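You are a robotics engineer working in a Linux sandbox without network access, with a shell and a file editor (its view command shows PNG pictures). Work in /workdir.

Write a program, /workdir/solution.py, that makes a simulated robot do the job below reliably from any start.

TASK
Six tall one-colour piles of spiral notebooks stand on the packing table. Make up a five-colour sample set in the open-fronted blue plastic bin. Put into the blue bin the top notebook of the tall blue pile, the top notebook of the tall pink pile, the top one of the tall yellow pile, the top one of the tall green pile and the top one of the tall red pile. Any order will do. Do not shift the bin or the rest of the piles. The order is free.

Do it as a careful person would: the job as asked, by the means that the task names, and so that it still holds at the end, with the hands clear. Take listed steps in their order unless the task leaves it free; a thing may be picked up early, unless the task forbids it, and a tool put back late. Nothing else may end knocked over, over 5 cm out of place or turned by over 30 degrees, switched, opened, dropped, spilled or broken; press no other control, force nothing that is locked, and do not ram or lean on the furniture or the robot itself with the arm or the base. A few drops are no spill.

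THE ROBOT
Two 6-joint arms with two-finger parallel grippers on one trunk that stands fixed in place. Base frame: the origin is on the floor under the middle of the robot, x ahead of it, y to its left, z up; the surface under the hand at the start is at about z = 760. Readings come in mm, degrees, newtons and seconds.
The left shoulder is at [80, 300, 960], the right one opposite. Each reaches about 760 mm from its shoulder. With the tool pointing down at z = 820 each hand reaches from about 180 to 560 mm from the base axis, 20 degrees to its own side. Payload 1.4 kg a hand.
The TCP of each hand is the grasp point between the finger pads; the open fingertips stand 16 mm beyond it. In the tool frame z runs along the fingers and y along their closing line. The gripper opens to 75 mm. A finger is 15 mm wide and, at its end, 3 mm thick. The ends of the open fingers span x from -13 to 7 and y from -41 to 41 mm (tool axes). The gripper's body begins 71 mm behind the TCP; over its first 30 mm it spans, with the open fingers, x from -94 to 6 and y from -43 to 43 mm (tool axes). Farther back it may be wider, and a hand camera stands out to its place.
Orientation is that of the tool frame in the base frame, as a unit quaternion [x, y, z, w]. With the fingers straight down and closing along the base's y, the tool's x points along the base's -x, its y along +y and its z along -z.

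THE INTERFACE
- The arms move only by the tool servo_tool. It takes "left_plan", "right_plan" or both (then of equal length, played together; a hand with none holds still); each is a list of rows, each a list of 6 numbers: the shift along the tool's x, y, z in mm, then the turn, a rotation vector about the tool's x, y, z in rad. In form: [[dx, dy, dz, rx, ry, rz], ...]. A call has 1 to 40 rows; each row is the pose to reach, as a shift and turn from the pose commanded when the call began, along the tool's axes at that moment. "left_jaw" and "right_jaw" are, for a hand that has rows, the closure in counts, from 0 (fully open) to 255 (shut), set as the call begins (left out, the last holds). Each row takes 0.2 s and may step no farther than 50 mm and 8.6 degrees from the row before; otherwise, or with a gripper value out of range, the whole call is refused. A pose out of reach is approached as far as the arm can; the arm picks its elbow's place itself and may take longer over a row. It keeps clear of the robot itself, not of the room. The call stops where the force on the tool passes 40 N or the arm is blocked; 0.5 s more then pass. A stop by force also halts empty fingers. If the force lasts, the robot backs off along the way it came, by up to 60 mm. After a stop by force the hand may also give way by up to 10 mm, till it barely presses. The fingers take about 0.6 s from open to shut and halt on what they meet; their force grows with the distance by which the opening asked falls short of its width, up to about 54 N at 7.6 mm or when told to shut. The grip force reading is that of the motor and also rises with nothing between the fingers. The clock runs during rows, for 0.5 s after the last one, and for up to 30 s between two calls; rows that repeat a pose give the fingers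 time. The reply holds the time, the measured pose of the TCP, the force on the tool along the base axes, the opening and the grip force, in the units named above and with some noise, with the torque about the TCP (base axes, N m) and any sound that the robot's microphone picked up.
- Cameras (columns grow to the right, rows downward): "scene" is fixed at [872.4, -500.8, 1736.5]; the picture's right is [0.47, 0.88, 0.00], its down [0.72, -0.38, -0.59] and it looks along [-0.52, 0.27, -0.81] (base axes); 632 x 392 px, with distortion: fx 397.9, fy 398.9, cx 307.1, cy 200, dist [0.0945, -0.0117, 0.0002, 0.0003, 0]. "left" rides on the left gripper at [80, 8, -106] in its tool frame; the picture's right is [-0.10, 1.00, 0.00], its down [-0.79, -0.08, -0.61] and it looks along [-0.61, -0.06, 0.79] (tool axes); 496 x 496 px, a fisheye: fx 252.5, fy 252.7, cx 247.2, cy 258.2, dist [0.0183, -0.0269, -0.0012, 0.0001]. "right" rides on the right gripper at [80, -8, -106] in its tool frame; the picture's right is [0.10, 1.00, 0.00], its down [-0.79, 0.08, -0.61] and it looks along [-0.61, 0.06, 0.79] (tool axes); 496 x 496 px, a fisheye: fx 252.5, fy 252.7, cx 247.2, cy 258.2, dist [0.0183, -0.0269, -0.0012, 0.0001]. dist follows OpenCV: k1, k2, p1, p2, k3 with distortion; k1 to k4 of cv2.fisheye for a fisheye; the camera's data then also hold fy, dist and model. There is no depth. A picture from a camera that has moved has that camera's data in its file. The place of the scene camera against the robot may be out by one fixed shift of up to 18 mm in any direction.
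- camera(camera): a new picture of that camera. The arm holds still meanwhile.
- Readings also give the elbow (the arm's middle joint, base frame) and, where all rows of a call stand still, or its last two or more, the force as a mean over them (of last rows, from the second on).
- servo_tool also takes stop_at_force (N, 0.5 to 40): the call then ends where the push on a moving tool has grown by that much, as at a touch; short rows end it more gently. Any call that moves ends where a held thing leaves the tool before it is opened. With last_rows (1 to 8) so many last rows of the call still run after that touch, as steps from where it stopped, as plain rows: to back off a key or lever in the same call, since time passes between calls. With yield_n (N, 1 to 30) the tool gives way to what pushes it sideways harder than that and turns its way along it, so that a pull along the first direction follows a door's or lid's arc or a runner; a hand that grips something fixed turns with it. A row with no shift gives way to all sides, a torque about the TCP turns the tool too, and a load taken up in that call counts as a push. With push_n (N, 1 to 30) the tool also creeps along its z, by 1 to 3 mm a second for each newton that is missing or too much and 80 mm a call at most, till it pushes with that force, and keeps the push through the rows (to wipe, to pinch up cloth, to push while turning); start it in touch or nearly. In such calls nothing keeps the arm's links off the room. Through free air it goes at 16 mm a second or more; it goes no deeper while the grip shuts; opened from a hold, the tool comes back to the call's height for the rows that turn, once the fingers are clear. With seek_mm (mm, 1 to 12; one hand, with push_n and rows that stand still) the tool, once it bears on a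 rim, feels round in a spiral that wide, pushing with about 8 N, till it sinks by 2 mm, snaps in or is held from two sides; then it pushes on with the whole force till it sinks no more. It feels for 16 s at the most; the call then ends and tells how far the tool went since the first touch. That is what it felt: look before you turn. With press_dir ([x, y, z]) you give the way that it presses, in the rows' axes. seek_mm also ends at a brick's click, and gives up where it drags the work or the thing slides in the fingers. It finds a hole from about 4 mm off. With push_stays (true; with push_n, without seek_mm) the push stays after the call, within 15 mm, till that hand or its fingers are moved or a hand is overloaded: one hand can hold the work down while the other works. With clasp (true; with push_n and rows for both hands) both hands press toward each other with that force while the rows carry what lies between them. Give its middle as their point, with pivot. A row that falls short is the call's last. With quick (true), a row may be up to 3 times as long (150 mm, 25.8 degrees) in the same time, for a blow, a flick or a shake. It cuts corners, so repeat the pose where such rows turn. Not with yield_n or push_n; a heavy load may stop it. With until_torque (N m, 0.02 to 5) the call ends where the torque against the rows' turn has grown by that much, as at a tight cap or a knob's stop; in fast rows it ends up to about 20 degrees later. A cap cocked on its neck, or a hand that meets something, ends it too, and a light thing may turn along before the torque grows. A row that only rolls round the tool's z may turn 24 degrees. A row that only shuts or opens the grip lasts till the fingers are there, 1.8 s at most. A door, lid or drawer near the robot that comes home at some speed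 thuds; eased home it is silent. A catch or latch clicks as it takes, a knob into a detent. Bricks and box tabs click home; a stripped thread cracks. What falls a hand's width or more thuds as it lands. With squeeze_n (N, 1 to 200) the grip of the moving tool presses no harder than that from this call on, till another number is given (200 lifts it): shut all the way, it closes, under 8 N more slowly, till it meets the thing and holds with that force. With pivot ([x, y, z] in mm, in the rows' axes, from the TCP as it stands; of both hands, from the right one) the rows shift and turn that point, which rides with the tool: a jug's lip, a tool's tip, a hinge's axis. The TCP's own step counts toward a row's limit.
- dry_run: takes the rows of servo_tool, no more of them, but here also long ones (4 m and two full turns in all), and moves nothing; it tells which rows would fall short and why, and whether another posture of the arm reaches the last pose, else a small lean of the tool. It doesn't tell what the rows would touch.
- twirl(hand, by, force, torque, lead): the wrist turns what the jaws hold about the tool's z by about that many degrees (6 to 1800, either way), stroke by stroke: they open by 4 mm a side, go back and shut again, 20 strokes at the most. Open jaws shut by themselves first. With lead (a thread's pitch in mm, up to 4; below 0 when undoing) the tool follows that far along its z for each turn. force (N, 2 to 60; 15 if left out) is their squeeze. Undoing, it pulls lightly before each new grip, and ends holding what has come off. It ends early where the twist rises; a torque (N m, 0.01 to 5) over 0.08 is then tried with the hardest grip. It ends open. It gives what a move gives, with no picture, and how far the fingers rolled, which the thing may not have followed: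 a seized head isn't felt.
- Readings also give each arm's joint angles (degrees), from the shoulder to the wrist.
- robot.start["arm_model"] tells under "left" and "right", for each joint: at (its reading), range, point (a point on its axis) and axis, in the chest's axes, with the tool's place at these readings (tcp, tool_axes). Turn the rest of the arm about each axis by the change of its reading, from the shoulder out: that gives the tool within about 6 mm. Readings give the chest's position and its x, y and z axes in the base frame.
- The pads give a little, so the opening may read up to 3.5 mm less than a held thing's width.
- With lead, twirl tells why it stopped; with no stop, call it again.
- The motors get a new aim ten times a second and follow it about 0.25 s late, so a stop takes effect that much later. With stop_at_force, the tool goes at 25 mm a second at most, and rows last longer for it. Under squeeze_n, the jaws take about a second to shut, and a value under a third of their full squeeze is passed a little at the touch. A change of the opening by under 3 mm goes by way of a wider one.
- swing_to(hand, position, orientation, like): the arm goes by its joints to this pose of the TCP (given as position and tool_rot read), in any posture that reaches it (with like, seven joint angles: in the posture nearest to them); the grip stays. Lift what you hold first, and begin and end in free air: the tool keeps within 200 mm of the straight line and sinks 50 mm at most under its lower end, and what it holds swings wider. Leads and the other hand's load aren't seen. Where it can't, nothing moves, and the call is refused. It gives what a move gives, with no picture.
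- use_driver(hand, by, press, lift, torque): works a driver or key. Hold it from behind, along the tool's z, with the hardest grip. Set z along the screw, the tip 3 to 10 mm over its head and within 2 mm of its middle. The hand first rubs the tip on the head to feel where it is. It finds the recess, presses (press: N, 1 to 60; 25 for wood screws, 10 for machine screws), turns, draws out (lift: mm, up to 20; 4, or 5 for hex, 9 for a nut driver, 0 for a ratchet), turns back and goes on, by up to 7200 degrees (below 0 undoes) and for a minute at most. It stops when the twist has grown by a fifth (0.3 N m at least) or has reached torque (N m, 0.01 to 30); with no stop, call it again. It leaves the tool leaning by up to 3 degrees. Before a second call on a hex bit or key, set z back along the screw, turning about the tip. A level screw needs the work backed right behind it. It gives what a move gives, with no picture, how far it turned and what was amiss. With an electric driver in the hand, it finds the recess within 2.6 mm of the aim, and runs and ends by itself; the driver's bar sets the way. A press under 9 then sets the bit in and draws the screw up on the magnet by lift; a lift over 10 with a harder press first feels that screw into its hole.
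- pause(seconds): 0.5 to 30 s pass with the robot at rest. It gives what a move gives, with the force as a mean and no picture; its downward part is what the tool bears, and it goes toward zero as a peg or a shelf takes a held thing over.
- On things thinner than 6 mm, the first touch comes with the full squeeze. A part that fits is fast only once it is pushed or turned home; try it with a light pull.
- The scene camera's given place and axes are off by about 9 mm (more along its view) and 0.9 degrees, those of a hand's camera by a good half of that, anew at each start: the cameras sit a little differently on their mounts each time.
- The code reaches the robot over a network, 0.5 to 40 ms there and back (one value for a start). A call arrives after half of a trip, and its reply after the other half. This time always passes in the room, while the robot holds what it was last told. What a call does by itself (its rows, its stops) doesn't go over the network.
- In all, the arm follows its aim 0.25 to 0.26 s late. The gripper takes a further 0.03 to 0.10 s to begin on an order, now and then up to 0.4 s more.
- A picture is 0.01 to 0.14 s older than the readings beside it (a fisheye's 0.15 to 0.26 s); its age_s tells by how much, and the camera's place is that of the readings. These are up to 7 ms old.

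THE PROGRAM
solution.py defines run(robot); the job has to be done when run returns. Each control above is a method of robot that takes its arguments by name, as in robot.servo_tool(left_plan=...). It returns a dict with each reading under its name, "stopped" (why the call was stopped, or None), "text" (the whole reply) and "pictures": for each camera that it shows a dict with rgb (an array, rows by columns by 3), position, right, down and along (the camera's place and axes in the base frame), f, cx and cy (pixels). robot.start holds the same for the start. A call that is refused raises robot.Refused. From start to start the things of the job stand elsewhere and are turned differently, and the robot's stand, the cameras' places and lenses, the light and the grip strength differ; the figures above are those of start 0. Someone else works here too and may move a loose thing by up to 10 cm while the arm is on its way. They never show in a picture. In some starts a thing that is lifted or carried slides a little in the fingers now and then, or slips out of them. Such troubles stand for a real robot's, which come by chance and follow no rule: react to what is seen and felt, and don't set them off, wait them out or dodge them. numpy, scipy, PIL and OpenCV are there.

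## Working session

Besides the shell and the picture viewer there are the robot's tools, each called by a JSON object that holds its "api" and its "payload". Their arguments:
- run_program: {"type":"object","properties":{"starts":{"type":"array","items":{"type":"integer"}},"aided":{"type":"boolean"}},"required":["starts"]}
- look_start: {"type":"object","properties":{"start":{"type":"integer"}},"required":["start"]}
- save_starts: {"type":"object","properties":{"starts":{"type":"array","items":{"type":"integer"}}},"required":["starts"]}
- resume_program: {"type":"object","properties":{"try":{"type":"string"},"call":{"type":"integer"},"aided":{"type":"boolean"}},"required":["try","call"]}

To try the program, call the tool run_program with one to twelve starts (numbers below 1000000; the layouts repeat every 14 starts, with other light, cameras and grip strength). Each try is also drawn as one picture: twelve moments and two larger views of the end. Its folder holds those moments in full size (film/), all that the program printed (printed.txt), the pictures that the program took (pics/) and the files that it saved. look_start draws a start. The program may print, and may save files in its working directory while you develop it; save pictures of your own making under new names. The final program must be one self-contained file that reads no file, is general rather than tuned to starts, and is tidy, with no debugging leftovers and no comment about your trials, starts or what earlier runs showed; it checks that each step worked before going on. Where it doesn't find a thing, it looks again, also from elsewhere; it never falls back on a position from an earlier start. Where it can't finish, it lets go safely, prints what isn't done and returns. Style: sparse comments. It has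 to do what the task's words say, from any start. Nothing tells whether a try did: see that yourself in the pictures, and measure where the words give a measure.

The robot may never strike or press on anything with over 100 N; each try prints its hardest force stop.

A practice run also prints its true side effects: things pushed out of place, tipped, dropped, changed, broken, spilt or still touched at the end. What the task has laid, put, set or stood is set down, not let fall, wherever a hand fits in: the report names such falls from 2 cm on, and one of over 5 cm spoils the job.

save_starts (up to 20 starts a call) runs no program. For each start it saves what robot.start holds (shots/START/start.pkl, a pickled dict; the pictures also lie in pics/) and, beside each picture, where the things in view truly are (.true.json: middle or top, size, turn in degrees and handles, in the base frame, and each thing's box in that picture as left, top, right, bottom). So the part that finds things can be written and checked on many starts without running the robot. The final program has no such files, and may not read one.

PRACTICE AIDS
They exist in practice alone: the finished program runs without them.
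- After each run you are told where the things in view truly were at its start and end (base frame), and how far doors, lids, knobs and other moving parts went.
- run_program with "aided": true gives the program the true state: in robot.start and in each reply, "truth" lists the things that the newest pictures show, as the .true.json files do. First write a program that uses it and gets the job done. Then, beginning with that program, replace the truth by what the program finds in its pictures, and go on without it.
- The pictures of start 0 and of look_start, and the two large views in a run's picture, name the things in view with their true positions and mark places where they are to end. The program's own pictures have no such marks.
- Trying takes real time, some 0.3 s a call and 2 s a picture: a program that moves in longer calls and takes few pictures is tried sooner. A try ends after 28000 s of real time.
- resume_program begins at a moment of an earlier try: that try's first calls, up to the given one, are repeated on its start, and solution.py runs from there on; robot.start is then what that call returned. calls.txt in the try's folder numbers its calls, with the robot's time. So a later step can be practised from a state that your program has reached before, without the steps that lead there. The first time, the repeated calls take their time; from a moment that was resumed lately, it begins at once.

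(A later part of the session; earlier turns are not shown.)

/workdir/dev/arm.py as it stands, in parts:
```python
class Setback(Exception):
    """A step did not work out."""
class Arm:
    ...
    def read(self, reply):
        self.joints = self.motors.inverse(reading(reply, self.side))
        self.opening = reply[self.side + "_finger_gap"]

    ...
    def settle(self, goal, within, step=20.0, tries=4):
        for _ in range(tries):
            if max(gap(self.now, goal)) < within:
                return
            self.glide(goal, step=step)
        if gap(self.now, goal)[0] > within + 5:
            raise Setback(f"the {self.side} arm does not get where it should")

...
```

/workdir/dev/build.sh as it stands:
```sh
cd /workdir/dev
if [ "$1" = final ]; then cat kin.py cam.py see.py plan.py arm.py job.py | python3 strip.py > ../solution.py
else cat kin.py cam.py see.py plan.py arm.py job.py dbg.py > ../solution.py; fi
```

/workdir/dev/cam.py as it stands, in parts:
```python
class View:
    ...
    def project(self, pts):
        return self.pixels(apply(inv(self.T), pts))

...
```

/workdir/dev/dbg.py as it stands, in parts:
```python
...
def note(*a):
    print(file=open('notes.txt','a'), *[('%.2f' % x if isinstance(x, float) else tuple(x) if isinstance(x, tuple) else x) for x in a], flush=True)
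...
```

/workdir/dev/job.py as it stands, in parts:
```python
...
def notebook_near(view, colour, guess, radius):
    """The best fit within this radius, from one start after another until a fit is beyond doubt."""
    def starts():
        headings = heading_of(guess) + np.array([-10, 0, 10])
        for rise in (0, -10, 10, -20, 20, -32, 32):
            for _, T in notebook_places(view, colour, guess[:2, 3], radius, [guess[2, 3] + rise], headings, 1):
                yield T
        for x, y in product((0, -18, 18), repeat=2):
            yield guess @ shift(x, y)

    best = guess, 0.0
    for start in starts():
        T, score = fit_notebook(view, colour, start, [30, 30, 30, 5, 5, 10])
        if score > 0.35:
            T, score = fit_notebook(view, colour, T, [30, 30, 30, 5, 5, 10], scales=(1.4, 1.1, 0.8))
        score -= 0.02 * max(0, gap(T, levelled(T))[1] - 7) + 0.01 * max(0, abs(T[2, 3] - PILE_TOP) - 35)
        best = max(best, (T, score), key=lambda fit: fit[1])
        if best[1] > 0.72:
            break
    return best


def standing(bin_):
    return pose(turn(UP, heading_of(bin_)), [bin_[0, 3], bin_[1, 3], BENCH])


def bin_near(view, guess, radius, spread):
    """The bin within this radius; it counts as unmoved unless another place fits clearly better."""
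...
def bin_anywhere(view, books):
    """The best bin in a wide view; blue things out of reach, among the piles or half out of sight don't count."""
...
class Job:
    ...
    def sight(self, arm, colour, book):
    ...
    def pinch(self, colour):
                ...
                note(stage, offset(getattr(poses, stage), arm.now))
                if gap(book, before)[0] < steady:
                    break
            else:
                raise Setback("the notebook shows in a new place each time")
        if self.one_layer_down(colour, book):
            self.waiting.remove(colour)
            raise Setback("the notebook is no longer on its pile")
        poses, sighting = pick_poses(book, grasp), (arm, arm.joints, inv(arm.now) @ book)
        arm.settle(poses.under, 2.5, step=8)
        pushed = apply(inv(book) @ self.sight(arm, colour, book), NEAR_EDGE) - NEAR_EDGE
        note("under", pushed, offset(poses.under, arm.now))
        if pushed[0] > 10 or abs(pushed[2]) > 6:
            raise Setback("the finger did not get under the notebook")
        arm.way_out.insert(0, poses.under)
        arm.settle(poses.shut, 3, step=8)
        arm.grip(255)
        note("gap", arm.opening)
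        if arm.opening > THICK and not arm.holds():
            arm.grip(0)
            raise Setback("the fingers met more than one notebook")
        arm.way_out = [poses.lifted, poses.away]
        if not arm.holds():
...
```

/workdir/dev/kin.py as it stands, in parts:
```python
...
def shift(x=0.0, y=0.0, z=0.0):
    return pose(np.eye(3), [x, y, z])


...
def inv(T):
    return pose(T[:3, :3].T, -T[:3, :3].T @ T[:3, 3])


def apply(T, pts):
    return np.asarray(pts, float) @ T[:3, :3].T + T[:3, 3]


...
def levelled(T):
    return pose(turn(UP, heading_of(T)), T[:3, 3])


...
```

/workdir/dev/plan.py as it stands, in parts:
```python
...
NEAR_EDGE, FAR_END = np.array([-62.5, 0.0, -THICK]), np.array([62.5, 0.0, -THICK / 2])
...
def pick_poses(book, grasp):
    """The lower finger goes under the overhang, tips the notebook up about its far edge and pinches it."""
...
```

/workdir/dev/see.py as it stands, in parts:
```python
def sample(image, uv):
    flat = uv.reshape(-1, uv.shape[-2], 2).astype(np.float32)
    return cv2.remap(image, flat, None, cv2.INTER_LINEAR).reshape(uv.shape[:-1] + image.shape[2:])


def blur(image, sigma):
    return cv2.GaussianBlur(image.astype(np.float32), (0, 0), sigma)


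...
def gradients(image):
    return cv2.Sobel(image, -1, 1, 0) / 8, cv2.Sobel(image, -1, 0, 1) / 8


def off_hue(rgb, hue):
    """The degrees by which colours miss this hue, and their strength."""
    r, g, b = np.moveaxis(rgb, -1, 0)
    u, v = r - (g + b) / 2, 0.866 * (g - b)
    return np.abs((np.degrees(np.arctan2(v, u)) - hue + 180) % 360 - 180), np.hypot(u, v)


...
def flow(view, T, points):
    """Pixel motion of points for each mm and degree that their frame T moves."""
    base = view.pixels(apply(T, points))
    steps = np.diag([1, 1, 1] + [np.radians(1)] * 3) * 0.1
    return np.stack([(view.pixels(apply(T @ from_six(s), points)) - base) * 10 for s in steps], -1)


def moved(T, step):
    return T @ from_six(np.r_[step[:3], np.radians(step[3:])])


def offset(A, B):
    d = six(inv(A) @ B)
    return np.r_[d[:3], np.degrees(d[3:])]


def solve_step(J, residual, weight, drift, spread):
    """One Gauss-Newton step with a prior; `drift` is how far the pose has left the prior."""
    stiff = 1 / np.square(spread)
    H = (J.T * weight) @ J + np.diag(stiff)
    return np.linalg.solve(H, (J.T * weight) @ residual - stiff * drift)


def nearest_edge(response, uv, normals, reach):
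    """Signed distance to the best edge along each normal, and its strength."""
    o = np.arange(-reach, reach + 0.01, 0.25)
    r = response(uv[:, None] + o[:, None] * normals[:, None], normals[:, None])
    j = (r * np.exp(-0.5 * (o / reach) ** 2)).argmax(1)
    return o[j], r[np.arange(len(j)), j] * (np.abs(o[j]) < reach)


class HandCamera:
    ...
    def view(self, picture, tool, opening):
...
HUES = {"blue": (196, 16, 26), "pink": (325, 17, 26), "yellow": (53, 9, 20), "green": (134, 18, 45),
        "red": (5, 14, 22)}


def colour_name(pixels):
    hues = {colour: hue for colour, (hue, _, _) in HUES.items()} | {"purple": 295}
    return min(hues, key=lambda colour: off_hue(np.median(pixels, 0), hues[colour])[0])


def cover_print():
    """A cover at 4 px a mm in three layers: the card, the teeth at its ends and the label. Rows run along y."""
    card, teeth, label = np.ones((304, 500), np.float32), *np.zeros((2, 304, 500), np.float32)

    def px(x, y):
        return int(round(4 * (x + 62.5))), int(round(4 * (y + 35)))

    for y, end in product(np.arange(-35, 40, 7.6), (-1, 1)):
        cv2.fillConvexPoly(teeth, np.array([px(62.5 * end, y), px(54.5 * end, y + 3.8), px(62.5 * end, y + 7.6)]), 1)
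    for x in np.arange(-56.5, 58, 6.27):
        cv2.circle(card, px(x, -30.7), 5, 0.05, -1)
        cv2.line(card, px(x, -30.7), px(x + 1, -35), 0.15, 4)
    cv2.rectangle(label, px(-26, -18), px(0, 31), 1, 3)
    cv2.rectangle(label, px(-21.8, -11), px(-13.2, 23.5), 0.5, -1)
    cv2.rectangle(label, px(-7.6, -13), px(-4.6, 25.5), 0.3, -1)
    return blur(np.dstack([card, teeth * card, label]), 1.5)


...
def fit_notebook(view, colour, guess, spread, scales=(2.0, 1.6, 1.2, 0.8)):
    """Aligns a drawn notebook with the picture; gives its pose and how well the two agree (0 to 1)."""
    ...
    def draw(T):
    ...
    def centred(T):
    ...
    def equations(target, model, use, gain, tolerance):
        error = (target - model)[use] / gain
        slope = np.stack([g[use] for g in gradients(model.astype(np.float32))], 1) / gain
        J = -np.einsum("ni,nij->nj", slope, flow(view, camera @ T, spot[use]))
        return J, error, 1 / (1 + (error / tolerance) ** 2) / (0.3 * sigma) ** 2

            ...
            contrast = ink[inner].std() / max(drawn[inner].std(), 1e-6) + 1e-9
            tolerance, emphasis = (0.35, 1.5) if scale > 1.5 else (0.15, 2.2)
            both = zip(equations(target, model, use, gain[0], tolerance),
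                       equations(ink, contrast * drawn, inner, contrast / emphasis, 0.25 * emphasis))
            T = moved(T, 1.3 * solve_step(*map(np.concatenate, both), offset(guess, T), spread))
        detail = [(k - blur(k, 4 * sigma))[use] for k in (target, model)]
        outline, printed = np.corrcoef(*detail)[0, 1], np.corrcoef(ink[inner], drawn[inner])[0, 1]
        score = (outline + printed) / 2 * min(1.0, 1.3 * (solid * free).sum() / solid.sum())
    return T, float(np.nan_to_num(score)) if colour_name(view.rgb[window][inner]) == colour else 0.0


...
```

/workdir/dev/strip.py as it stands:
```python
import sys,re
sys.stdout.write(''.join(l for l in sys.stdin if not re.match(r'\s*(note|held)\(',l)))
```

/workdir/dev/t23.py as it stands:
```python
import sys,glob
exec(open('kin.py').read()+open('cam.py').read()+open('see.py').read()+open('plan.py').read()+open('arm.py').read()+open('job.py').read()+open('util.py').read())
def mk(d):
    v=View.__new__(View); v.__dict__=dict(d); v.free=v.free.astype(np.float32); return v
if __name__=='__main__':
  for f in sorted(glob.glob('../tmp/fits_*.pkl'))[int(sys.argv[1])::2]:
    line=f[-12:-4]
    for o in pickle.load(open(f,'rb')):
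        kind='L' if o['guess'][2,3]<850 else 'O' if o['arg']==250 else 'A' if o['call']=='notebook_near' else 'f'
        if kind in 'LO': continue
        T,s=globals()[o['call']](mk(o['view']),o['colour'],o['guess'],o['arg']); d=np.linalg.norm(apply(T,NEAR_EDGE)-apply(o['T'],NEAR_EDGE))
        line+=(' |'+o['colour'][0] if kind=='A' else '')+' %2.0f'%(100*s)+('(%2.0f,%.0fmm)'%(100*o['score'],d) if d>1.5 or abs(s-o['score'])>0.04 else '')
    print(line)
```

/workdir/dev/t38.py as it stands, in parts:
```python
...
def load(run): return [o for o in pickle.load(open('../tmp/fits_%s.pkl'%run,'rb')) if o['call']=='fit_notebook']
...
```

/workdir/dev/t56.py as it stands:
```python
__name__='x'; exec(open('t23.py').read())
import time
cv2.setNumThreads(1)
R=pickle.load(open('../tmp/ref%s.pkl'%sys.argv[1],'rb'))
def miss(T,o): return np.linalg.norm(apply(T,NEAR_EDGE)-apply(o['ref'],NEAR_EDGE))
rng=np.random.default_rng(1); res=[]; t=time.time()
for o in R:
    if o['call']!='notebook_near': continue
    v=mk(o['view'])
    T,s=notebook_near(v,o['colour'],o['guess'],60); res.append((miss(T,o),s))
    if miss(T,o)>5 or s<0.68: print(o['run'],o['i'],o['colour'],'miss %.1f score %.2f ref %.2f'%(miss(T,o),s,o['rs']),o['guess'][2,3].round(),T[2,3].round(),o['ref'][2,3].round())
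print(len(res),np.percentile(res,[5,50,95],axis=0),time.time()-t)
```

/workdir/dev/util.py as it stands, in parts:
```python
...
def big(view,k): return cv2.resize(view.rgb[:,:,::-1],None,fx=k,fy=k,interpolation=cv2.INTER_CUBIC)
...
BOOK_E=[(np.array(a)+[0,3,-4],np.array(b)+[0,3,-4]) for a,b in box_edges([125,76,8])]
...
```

```bash
cd /workdir/dev; python3 - <<'E'
s=open('see.py').read()
a=s.index('def colour_name'); b=s.index('def cover_print')
s=s[:a]+'''def cover_colour(view, book):
    """Names a cover's colour by its darkest spots, whose hue glare does not shift."""
    uv = view.project(apply(book, np.mgrid[-59:60:2.0, -24:38:2.0, 0:1].reshape(3, -1).T))[None]
    spots = sample(view.rgb, uv)[sample(view.free, uv) > 0.5].astype(float)
    dark = np.median(spots[np.argsort(spots.sum(1))[:len(spots) // 10]], 0)
    return min(DARK_HUES, key=lambda colour: off_hue(dark, DARK_HUES[colour])[0])


'''+s[b:]
s=s.replace('''        "red": (5, 14, 22)}
''','''        "red": (5, 14, 22)}
DARK_HUES = {"blue": 209, "pink": 334, "yellow": 50, "green": 140, "red": 0, "purple": 290}
''')
s=s.replace(''' if colour_name(view.rgb[window][inner]) == colour else 0.0''','')
open('see.py','w').write(s)
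s=open('job.py').read()
s=s.replace('''        if score > 0.35:
            T, score = fit_notebook(view, colour, T, [30, 30, 30, 5, 5, 10], scales=(1.4, 1.1, 0.8))
''','''        if score < 0.35 or cover_colour(view, T) != colour:
            continue
        T, score = fit_notebook(view, colour, T, [30, 30, 30, 5, 5, 10], scales=(1.4, 1.1, 0.8))
''')
open('job.py','w').write(s)
E
(python3 t56.py 0 > ../tmp/o0.txt & python3 t56.py 1 > ../tmp/o1.txt; wait); cat ../tmp/o0.txt ../tmp/o1.txt; grep -B12 -A16 "SETBACK red" ../runs/019_start140/notes.txt | cut -c1-150
```

```text
013_start108 9 blue miss 5.4 score 0.80 ref 0.70 912.0 902.0 906.0
018_start118 125 red miss 7.0 score 0.82 ref 0.66 912.0 926.0 931.0
65 [[0.2 0.8]
 [0.8 0.8]
 [3.2 0.9]] 56.58087921142578
018_start119 141 yellow miss 10.0 score 0.51 ref 0.53 851.0 901.0 901.0
69 [[0.2 0.8]
 [0.7 0.8]
 [2.4 0.9]] 83.65246915817261
   bias [-1.   0.2  0.1  3.4 -1.7  0.6] [ 0.3  5.4 24.2 -1.3 -1.  -6.9] [ 722.3 -212.9  936.2]
choose right (-1, 15, 10) 9.93
above red right (-1, 15, 10) 0.85 [-2.2 -2.3 -0.4 -1.2 -0.7 -0.5]
   bias [-1.   0.1  0.2  3.3 -1.7  0.7] [-2.3 -2.  -0.4 -1.  -0.7 -0.5] [ 719.3 -212.6  935.8]
sight 0.88 [-0.7 -1.4  0.  -0.2  0.  -0.4]
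before [-1.5 -0.8 -0.3 -0.2  0.3 -0.1]
sight 0.85 [-1.8  2.3  2.2  0.3 -0.   0.2]
edge [ 0.6  0.1  1.6 -0.   0.2 -0.2]
sight 0.84 [ 7.4  0.1 -1.  -0.1 -0.  -0.5]
under [ 7.4  0.6 -1. ] [ 1.4  4.6  1.7 -0.5  0.2 -0.6]
gap 7.80
!! STOP 236.30 stopped in row 8 (right hand): the held thing left the tool; the commanded pose is now the measured one
SETBACK red the right arm stopped in row 8 (right hand): the held thing left the tool; the commanded pose is now the measured one
choose right (-1, 15, 10) 10.33
above red right (-1, 15, 10) 0.85 [-10.1   5.6  -0.6   0.1  -0.9  -2.8]
   bias [-1.   0.2  0.2  3.4 -1.8  0.7] [-9.5  5.1 -0.7  0.  -0.9 -2.8] [ 716.7 -202.1  935. ]
choose right (-1, 20, 20) 12.13
above red right (-1, 20, 20) 0.84 [ 0.9  0.6  1.1  0.4 -0.9  0.1]
   bias [-1.   0.2  0.2  3.4 -1.8  0.7] [ 1.   0.6  0.9  0.3 -0.9  0.1] [ 717.8 -202.5  936. ]
sight 0.85 [-3.3  0.4 -0.1 -0.1 -0.1 -0.2]
before [ 0.8  0.7  2.3 -0.3  0.2 -0.2]
sight 0.81 [-0.3  0.1 -0.1 -0.   0.  -0.1]
edge [ 1.1 -0.5  0.9  0.   0.2  0.1]
again -10.26 -1.95
sight 0.81 [ 0.3  1.3 -1.2 -0.   0.  -0.1]
under [ 0.3  1.4 -1.1] [-0.6 -2.8  0.3  0.2 -0.1  0.6]
gap 7.80
  true away [703.0, -159.0, 999.0] 19 [972.0, 1026.0] [-1.7  6.5 84.3]
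(-1, 0, 58, -1) 4
```

```bash
cd /workdir/dev; cat > t66.py <<'E'
__name__='x'; exec(open('t23.py').read())
run,colour,x,y=sys.argv[1],sys.argv[2],float(sys.argv[3]),float(sys.argv[4])
L=pickle.load(open('../runs/%s/log.pkl'%run,'rb')); ims=[]
for o in pickle.load(open('../tmp/set_%s.pkl'%run,'rb')):
    if o['colour']!=colour: continue
    print(o['i'],o['call'][:4],'%.2f'%o['score'],o['T'][:3,3],[(u['centre'],u['yaw'],u['tilt']) for u in o['truth'] if u['name']=='spiral notebook' and np.hypot(u['centre'][0]-x,u['centre'][1]-y)<45][:2])
    if o['call']=='fit_notebook':
        v=mk(o['view']); im=big(v,2); draw(im,v,o['T'],BOOK_E,(0,0,0),2)
        c=(v.project(apply(o['T'],[-50,0,0]))*2).astype(int); c=np.clip(c,200,992-200); ims.append(im[c[1]-200:c[1]+200,c[0]-200:c[0]+200])
cv2.imwrite('../tmp/a.png',np.hstack(ims[:3]+ims[-1:]))
E
python3 t66.py 019_start140 red 736 -210; grep -h "^under" ../runs/01[389]_*/notes.txt | awk -F'[][]' '{print $2}' | awk '{if($1>3||$1<-3)print}' | tr '\n' ';'; grep -h "^under" ../runs/01[389]_*/notes.txt | wc -l
```

```text
121 note 0.85 [ 722.  -212.8  936.9] [([736.0, -210.0, 924.0], 45.0, 1), ([751.0, -229.0, 913.0], 41.0, 2)]
123 note 0.85 [ 719.1 -212.9  935.7] [([736.0, -210.0, 924.0], 45.0, 1), ([751.0, -229.0, 913.0], 41.0, 2)]
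125 fit_ 0.88 [ 717.8 -213.   935.8] [([736.0, -210.0, 924.0], 45.0, 1), ([751.0, -229.0, 913.0], 41.0, 2)]
129 fit_ 0.85 [ 718.4 -210.   938. ] [([736.0, -210.0, 924.0], 45.0, 1), ([751.0, -229.0, 913.0], 41.0, 2)]
134 fit_ 0.84 [ 723.4 -215.4  937.1] [([740.0, -214.0, 924.0], 45.0, 1), ([751.0, -229.0, 913.0], 41.0, 2)]
141 note 0.85 [ 716.6 -201.4  935.2] [([731.0, -195.0, 923.0], 42.0, 0), ([751.0, -230.0, 913.0], 41.0, 2)]
143 note 0.84 [ 717.7 -202.4  936.1] [([731.0, -195.0, 923.0], 42.0, 0), ([751.0, -230.0, 913.0], 41.0, 2)]
145 fit_ 0.85 [ 716.  -199.7  935.9] [([731.0, -195.0, 923.0], 42.0, 0), ([751.0, -230.0, 913.0], 41.0, 2)]
147 fit_ 0.81 [ 715.9 -199.4  935.8] [([731.0, -195.0, 923.0], 42.0, 0), ([751.0, -230.0, 913.0], 41.0, 2)]
149 fit_ 0.81 [ 717.1 -198.8  934.6] [([731.0, -195.0, 923.0], 42.0, 0), ([751.0, -230.0, 913.0], 41.0, 2)]
 3.6 -3.5 -1.1; 4.4 -1.4 -1.4; 9.1  1.9 -1.1; 4.  -2.2 -2.3; 4.  -1.9  0. ; 7.4  0.6 -1. ;160
```

View /workdir/tmp/a.png

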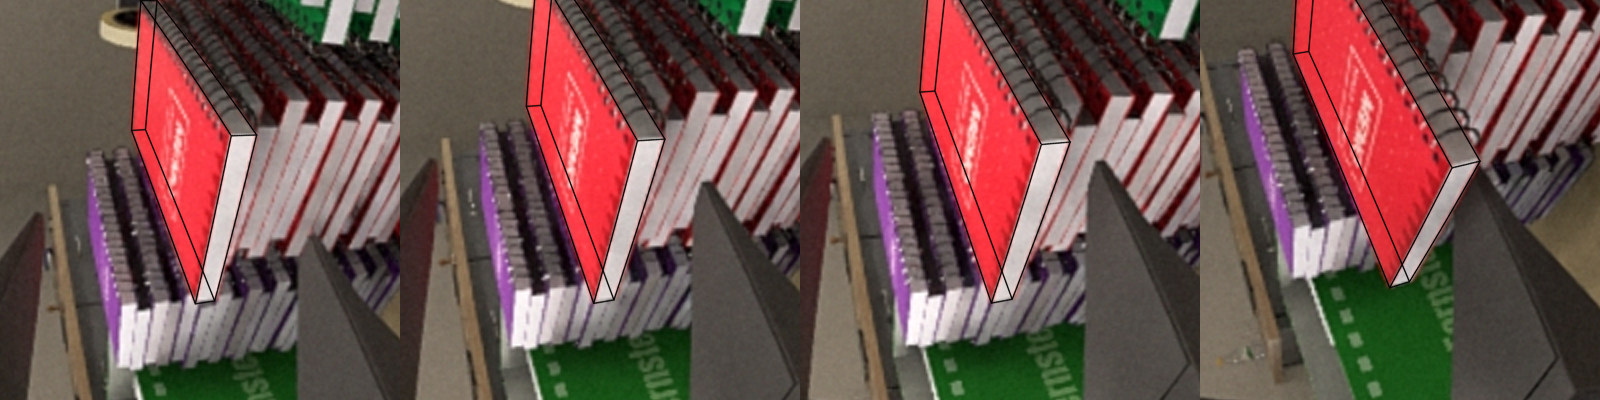

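```bash
cd /workdir/dev; python3 - <<'E'
s=open('job.py').read()
a=s.index('        poses, sighting = pick_poses'); b=s.index('        arm.way_out.insert(0, poses.under)')
s=s[:a]+'''        sighting = arm, arm.joints, inv(arm.now) @ book
        for _ in range(2):
            poses = pick_poses(book, grasp)
            arm.settle(poses.under, 2.5, step=8)
            pushed = apply(inv(book) @ self.sight(arm, colour, book), NEAR_EDGE) - NEAR_EDGE
            note("under", pushed, offset(poses.under, arm.now))
            if pushed[0] > 10 or abs(pushed[2]) > 6:
                raise Setback("the finger did not get under the notebook")
            if pushed[0] < 3.5:
                break
            book = book @ shift(min(pushed[0], 6))
'''+s[b:]
open('job.py','w').write(s)
E
cat > t67.py <<'E'
import pickle,glob,numpy as np
for d in sorted(glob.glob('../runs/01[0389]_*')):
    try: L=pickle.load(open(d+'/log.pkl','rb'))
    except Exception: continue
    first={}; out={}
    for i,(k,r) in enumerate(L):
        for u in r.get('truth',[]) if k!='move' else []:
            if 'notebook' in u['name'] or 'centre' not in u or 'coil' in u['name'] or 'exercise book'==u['name']: continue
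            c=np.array(u['centre']); first.setdefault(u['name'],c); m=np.linalg.norm(c-first[u['name']])
            if m>4: out.setdefault(u['name'],(i,round(m)))
    if out: print(d,out)
E
python3 t67.py
```

```text
../runs/013_start112 {'parts bin': (74, 5)}
```

```bash
cd /workdir/dev; sh build.sh final; cat > lint.py <<'E'
import ast,re,collections
src=open('/workdir/solution.py').read(); tree=ast.parse(src)
print(len(src.splitlines()),'lines; long:',[i+1 for i,l in enumerate(src.splitlines()) if len(l)>120])
words=collections.Counter(re.findall(r'\w+',src))
for n in ast.walk(tree):
    if isinstance(n,(ast.FunctionDef,ast.ClassDef)) and words[n.name]<2: print('unused def',n.name)
    if isinstance(n,ast.FunctionDef):
        st={m.id for m in ast.walk(n) if isinstance(m,ast.Name) and isinstance(m.ctx,ast.Store)}|{a.arg for a in n.args.args}
        ld={m.id for m in ast.walk(n) if isinstance(m,ast.Name) and isinstance(m.ctx,ast.Load)}
        if st-ld-{'_','self'}: print(n.name,st-ld-{'_','self'})
    if isinstance(n,ast.Attribute) and isinstance(n.ctx,ast.Store) and words[n.attr]<2: print('attr',n.attr)
for n in tree.body:
    if isinstance(n,ast.Assign):
        for m in ast.walk(n):
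            if isinstance(m,ast.Name) and isinstance(m.ctx,ast.Store) and words[m.id]<2: print('const',m.id)
    if isinstance(n,(ast.Import,ast.ImportFrom)):
        for a in n.names:
            if words[a.asname or a.name]<2: print('import',a.name)
print([l for l in src.splitlines() if re.search(r'note\(|held\(|DBG|pickle|open\(',l)], '\n\n\n\n' in src)
E
python3 lint.py; sed -n '/^def usual_mix/,/^def notebook_places/p' ../solution.py
```

```text
1306 lines; long: []
[] False
def usual_mix(colour):
    """How much of its hue each layer of a cover adds in ordinary light."""
    return np.array([1, -0.2, -0.2 if colour == "yellow" else -0.8], np.float32)


def ink_mix(colour):
    """How much brighter than the card each layer is; unlike the hue, this keeps its sign in glare."""
    return np.array([0, -1.0, -0.8] if colour == "yellow" else [0, -0.5, 1.0], np.float32)


def fit_notebook(view, colour, guess, spread, scales=(2.0, 1.6, 1.2, 0.8)):
    """Aligns a drawn notebook with the picture; gives its pose and how well the two agree (0 to 1)."""
    camera, (hue, core, rim) = inv(view.T), HUES[colour]
    corners = np.array([(x, y, 0) for x in (-62.5, 0, 62.5) for y in (-35, 41)])
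    uv = view.project(apply(guess, corners))
    zoom = min(1.0, np.ptp(uv, axis=0).max() / 110)
    low = np.maximum(uv.min(0) - 26 * zoom, 0).astype(int)
    high = np.minimum(uv.max(0) + 26 * zoom, view.rgb.shape[1::-1]).astype(int)
    if (high - low).min() < 16 or np.ptp(uv, axis=0).max() > 330:
        return guess, 0.0
    window = np.s_[low[1]:high[1], low[0]:high[0]]
    seen, free = tint(view, hue, core + 7, rim + 7)[window], view.free[window]
    bright = np.log(view.rgb[window].mean(-1) + 20)
    fine = np.stack(np.meshgrid(*[np.arange(a, b, 0.5) - 0.25 for a, b in zip(low, high)]), -1)
    rays = view.rays(fine).reshape(fine.shape[:2] + (3,)).astype(np.float32)

    def halve(image):
        return cv2.resize(image.astype(np.float32), seen.shape[::-1], interpolation=cv2.INTER_AREA)

    def draw(T):
        eye = inv(camera @ T).astype(np.float32)
        d = rays @ eye[:3, :3].T + 1e-9
        a, b = (BOOK_LOW - eye[:3, 3]).astype(np.float32) / d, (BOOK_HIGH - eye[:3, 3]).astype(np.float32) / d
        enter, leave = np.minimum(a, b).max(-1), np.maximum(a, b).min(-1)
        hit = (enter < leave) & (enter > 0)
        spot = np.clip(eye[:3, 3] + d * np.where(hit, enter, np.abs(b[..., 2]))[..., None], BOOK_LOW, BOOK_HIGH)
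        cover = hit & (spot[..., 2] > -0.01)
        layers = halve(cover[..., None] * sample(COVER, np.clip(4 * (spot - BOOK_LOW)[..., :2] - 0.5, 0, [499, 303])))
        return layers @ usual_mix(colour), layers, halve(hit), halve(spot)

    def centred(T):
        shade, layers, solid, spot = draw(T)
        pad, match = int(24 * zoom), 0
        whole = cv2.dilate((solid > 0.5).astype(np.uint8), np.ones((3, 3), np.uint8)) * free
        label = (layers[..., 0] > 0.95) * (np.abs(spot[..., :2] - [-13, 6]) < [19, 29]).all(-1) * free
        for image, drawn, mask, share in ((seen, shade, whole, 1.0),
                                          (sharpened(bright), sharpened(layers @ ink_mix(colour)), label, 0.5)):
            wide = np.pad(blur(image, 1.2), pad, mode="edge")
            alike = cv2.matchTemplate(wide, blur(drawn, 1.2), cv2.TM_CCOEFF_NORMED, mask=mask)
            match = match + share * np.where(np.abs(alike) <= 1, alike, 0)
        row, column = np.unravel_index(match.argmax(), match.shape)
        J = flow(view, camera @ T, corners)[..., :3].mean(0)
        return T @ shift(*np.linalg.pinv(J) @ [column - pad, row - pad])

    def equations(target, model, use, gain, tolerance):
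        error = (target - model)[use] / gain
        slope = np.stack([g[use] for g in gradients(model.astype(np.float32))], 1) / gain
        J = -np.einsum("ni,nij->nj", slope, flow(view, camera @ T, spot[use]))
        return J, error, 1 / (1 + (error / tolerance) ** 2) / (0.3 * sigma) ** 2

    T, score = centred(guess) if scales[0] > 1.5 else guess, 0.0
    past_spiral = (inv(guess) @ view.T)[1, 3] < -35
    for scale in scales:
        sigma = max(0.7, scale * zoom)
        target = blur(seen, np.sqrt(sigma ** 2 - 0.4))
        for _ in range(4):
            shade, layers, solid, spot = draw(T)
            distance = cv2.distanceTransform((solid < 0.5).astype(np.uint8), cv2.DIST_L2, 3)
            use = (distance < 1 + sigma) & (free > 0.5)
            inner = blur((layers[..., 0] > 0.95) * (spot[..., 1] > -26) * free, 1.2) > 0.9
            if inner.sum() < 100:
                return T, 0.0
            outside = (distance > 1.5 * sigma) * free
            behind = np.minimum(masked_blur(seen, outside, 2 * sigma), np.median(seen[shade > 0.5])) * (1 - solid)
            u, v = spot[..., 0] / 60, spot[..., 1] / 40
            wired = past_spiral * layers[..., 0] * np.clip((-29.5 - spot[..., 1]) / 1.5, 0, 1)
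            light = [shade, solid, layers[..., 1], layers[..., 2], shade * u, shade * v]
            if scale < 1.5:
                light += [shade * u * u, shade * u * v, shade * v * v, wired, wired * u]
            light = [blur(k, sigma) for k in light]
            A, rest = np.stack([k[use] for k in light], 1), (target - blur(behind, sigma))[use]
            damping = np.diag(np.r_[1e-3, len(A) * np.array([0.02, 0.004, 0.001]), np.ones(len(light) - 4)])
            gain = np.linalg.solve(A.T @ A + damping, A.T @ rest)
            if gain[0] < 12:
                return T, 0.0
            model = sum(g * k for g, k in zip(gain, light)) + blur(behind, sigma)
            ink, drawn = (masked_blur(k, inner, sigma) - masked_blur(k, inner, 3 * sigma)
                          for k in (bright, blur(layers @ ink_mix(colour), 0.6)))
            contrast = ink[inner].std() / max(drawn[inner].std(), 1e-6) + 1e-9
            tolerance, emphasis = (0.35, 1.5) if scale > 1.5 else (0.15, 2.2)
            both = zip(equations(target, model, use, gain[0], tolerance),
                       equations(ink, contrast * drawn, inner, contrast / emphasis, 0.25 * emphasis))
            T = moved(T, 1.3 * solve_step(*map(np.concatenate, both), offset(guess, T), spread))
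        detail = [(k - blur(k, 4 * sigma))[use] for k in (target, model)]
        outline, printed = np.corrcoef(*detail)[0, 1], np.corrcoef(ink[inner], drawn[inner])[0, 1]
        score = (outline + printed) / 2 * min(1.0, 1.3 * (solid * free).sum() / solid.sum())
    return T, float(np.nan_to_num(score))


def notebook_places(view, colour, centre, radius, heights, headings, count):
```

```bash
cd /workdir/dev; python3 - <<'E'
s=open('see.py').read()
a=s.index('    def equations('); b=s.index('    T, score = centred(guess)')
s=s[:a]+s[b:]
s=s.replace('''            both = zip(equations(target, model, use, gain[0], tolerance),
                       equations(ink, contrast * drawn, inner, contrast / emphasis, 0.25 * emphasis))
            T = moved(T, 1.3 * solve_step(*map(np.concatenate, both), offset(guess, T), spread))
''','''            misfits = [misfit(target, model, use, gain[0], tolerance),
                       misfit(ink, contrast * drawn, inner, contrast / emphasis, 0.25 * emphasis)]
            slope, error, weight = map(np.concatenate, zip(*misfits))
            J = -np.einsum("ni,nij->nj", slope, flow(view, camera @ T, np.r_[spot[use], spot[inner]]))
            T = moved(T, 1.3 * solve_step(J, error, weight / (0.3 * sigma) ** 2, offset(guess, T), spread))
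''')
s=s.replace('''def nearest_edge(''','''def misfit(seen, drawn, use, gain, tolerance):
    """The drawn image's slope, its error and a weight that falls for outliers, at the pixels in use."""
    slope = np.stack([g[use] for g in gradients(drawn.astype(np.float32))], 1) / gain
    error = (seen - drawn)[use] / gain
    return slope, error, 1 / (1 + (error / tolerance) ** 2)


def nearest_edge(''')
s=s.replace('''    T, score = centred(guess) if scales[0] > 1.5 else guess, 0.0
''','''    T = centred(guess) if scales[0] > 1.5 else guess
''').replace('''        detail = [(k - blur(k, 4 * sigma))[use] for k in (target, model)]
        outline, printed = np.corrcoef(*detail)[0, 1], np.corrcoef(ink[inner], drawn[inner])[0, 1]
        score = (outline + printed) / 2 * min(1.0, 1.3 * (solid * free).sum() / solid.sum())
    return T, float(np.nan_to_num(score))
''','''    detail = [(k - blur(k, 4 * sigma))[use] for k in (target, model)]
    outline, printed = np.nan_to_num([np.corrcoef(*detail)[0, 1], np.corrcoef(ink[inner], drawn[inner])[0, 1]])
    return T, float((outline + printed) / 2 * min(1.0, 1.3 * (solid * free).sum() / solid.sum()))
''').replace('''"""Aligns a drawn notebook with the picture; gives its pose and how well the two agree (0 to 1)."""''','''"""Aligns a drawn notebook's outline and print with the picture; gives its pose and the agreement (0 to 1)."""''')
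open('see.py','w').write(s)
E
cat > t68.py <<'E'
__name__='x'; exec(open('t23.py').read())
import traceback,time,warnings
cv2.setNumThreads(1)
R=pickle.load(open('../tmp/ref%s.pkl'%sys.argv[1],'rb')); rng=np.random.default_rng(int(sys.argv[1])); t=time.time(); n=0; hi=[]
while time.time()-t<240:
    o=R[rng.integers(len(R))]; v=mk(o['view']); c=list(HUES)[rng.integers(5)]; n+=1
    if n%7==0: v.rgb=np.full_like(v.rgb,rng.integers(256))
    g=moved(levelled(o['ref']),rng.normal(size=6)*np.array([150,200,40,3,3,40])*rng.random())
    try:
        k=n%4
        if k==0:
            T,s=notebook_near(v,c,g,60)
            if s>0.6: hi.append((o['colour'],c,round(s,2),apply(inv(o['ref']),T[:3,3]).round()))
        elif k==1: [fit_notebook(v,c,moved(g,rng.normal(size=6)*[80,80,80,5,5,20]),[10,10,10,3,3,4]) for _ in range(10)]
        elif k==2: bin_near(v,standing(g@shift(-200)),45,[30,30,12,3,3,10])
        else:
            T,s=bin_anywhere(v,{})
            if s>0.5: hi.append(('bin',round(s,2),T[:3,3].round(),[u['centre'] for u in o['truth0'] if u['name']=='parts bin']))
    except Exception: traceback.print_exc()
print(n,*hi,sep='\n')
E
(python3 t68.py 0 > ../tmp/o0.txt 2>&1 & python3 t68.py 1 > ../tmp/o1.txt 2>&1; wait); cat ../tmp/o0.txt ../tmp/o1.txt | cut -c1-150 | head -90
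```

```text
422
('red', 'green', 0.83, array([  40., -130.,  -22.]))
('yellow', 'yellow', 0.86, array([ 1., -0., -0.]))
('green', 'yellow', 0.62, array([  20., -118.,  -36.]))
('green', 'red', 0.64, array([  7., 111.,  17.]))
('red', 'green', 0.71, array([  52., -171.,  -39.]))
('red', 'red', 0.83, array([-0., -0.,  0.]))
('pink', 'yellow', 0.83, array([ -6., 115.,  -8.]))
('green', 'red', 0.79, array([  5., 110.,  16.]))
('pink', 'yellow', 0.81, array([ -6., 115.,  -8.]))
('pink', 'pink', 0.82, array([-0., -0.,  0.]))
('yellow', 'yellow', 0.88, array([ 0., -0., -0.]))
('red', 'green', 0.82, array([  18., -110.,  -21.]))
('pink', 'pink', 0.86, array([ 0., -0., -0.]))
('red', 'red', 0.83, array([ 0., -1., -0.]))
('red', 'red', 0.81, array([-0., -0.,  0.]))
('yellow', 'pink', 0.86, array([  33., -116.,    1.]))
('blue', 'blue', 0.82, array([ 0., -1., -0.]))
('blue', 'blue', 0.77, array([ 1.,  1., -1.]))
('blue', 'blue', 0.84, array([-0.,  0., -0.]))
('yellow', 'yellow', 0.85, array([-0., -0., -0.]))
428
('yellow', 'yellow', 0.89, array([ 1., -1., -0.]))
('pink', 'yellow', 0.75, array([ -7., 110.,  -8.]))
('yellow', 'yellow', 0.74, array([-4., -3.,  5.]))
('yellow', 'green', 0.78, array([  1., 122.,  15.]))
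('pink', 'red', np.float64(0.63), array([178., -78., -32.]))
('blue', 'blue', 0.84, array([ 0., -1., -0.]))
('pink', 'pink', 0.85, array([ 0., -0., -0.]))
('yellow', 'pink', 0.83, array([  27., -112.,    3.]))
('green', 'green', 0.8, array([-1., -1.,  0.]))
('pink', 'blue', 0.87, array([  21., -109.,  -13.]))
('pink', 'blue', 0.84, array([  22., -112.,  -14.]))
('red', 'red', 0.85, array([-0., -0.,  0.]))
('red', 'red', 0.82, array([-1., -0.,  0.]))
('green', 'green', 0.82, array([-1., -0.,  0.]))
('green', 'green', 0.8, array([-0., -0.,  0.]))
('yellow', 'yellow', 0.83, array([ 1., -0., -1.]))
('blue', 'blue', 0.81, array([ 0., -0., -0.]))
('blue', 'pink', 0.84, array([  4., 104.,   3.]))
('yellow', 'blue', 0.88, array([  21., -222.,    8.]))
```

```bash
cd /workdir/dev && sh build.sh final && python3 lint.py; wc -l ../solution.py; cat build.sh
```

```text
1308 lines; long: []
[] False
1308 ../solution.py
cd /workdir/dev
if [ "$1" = final ]; then cat kin.py cam.py see.py plan.py arm.py job.py | python3 strip.py > ../solution.py
else cat kin.py cam.py see.py plan.py arm.py job.py dbg.py > ../solution.py; fi
```

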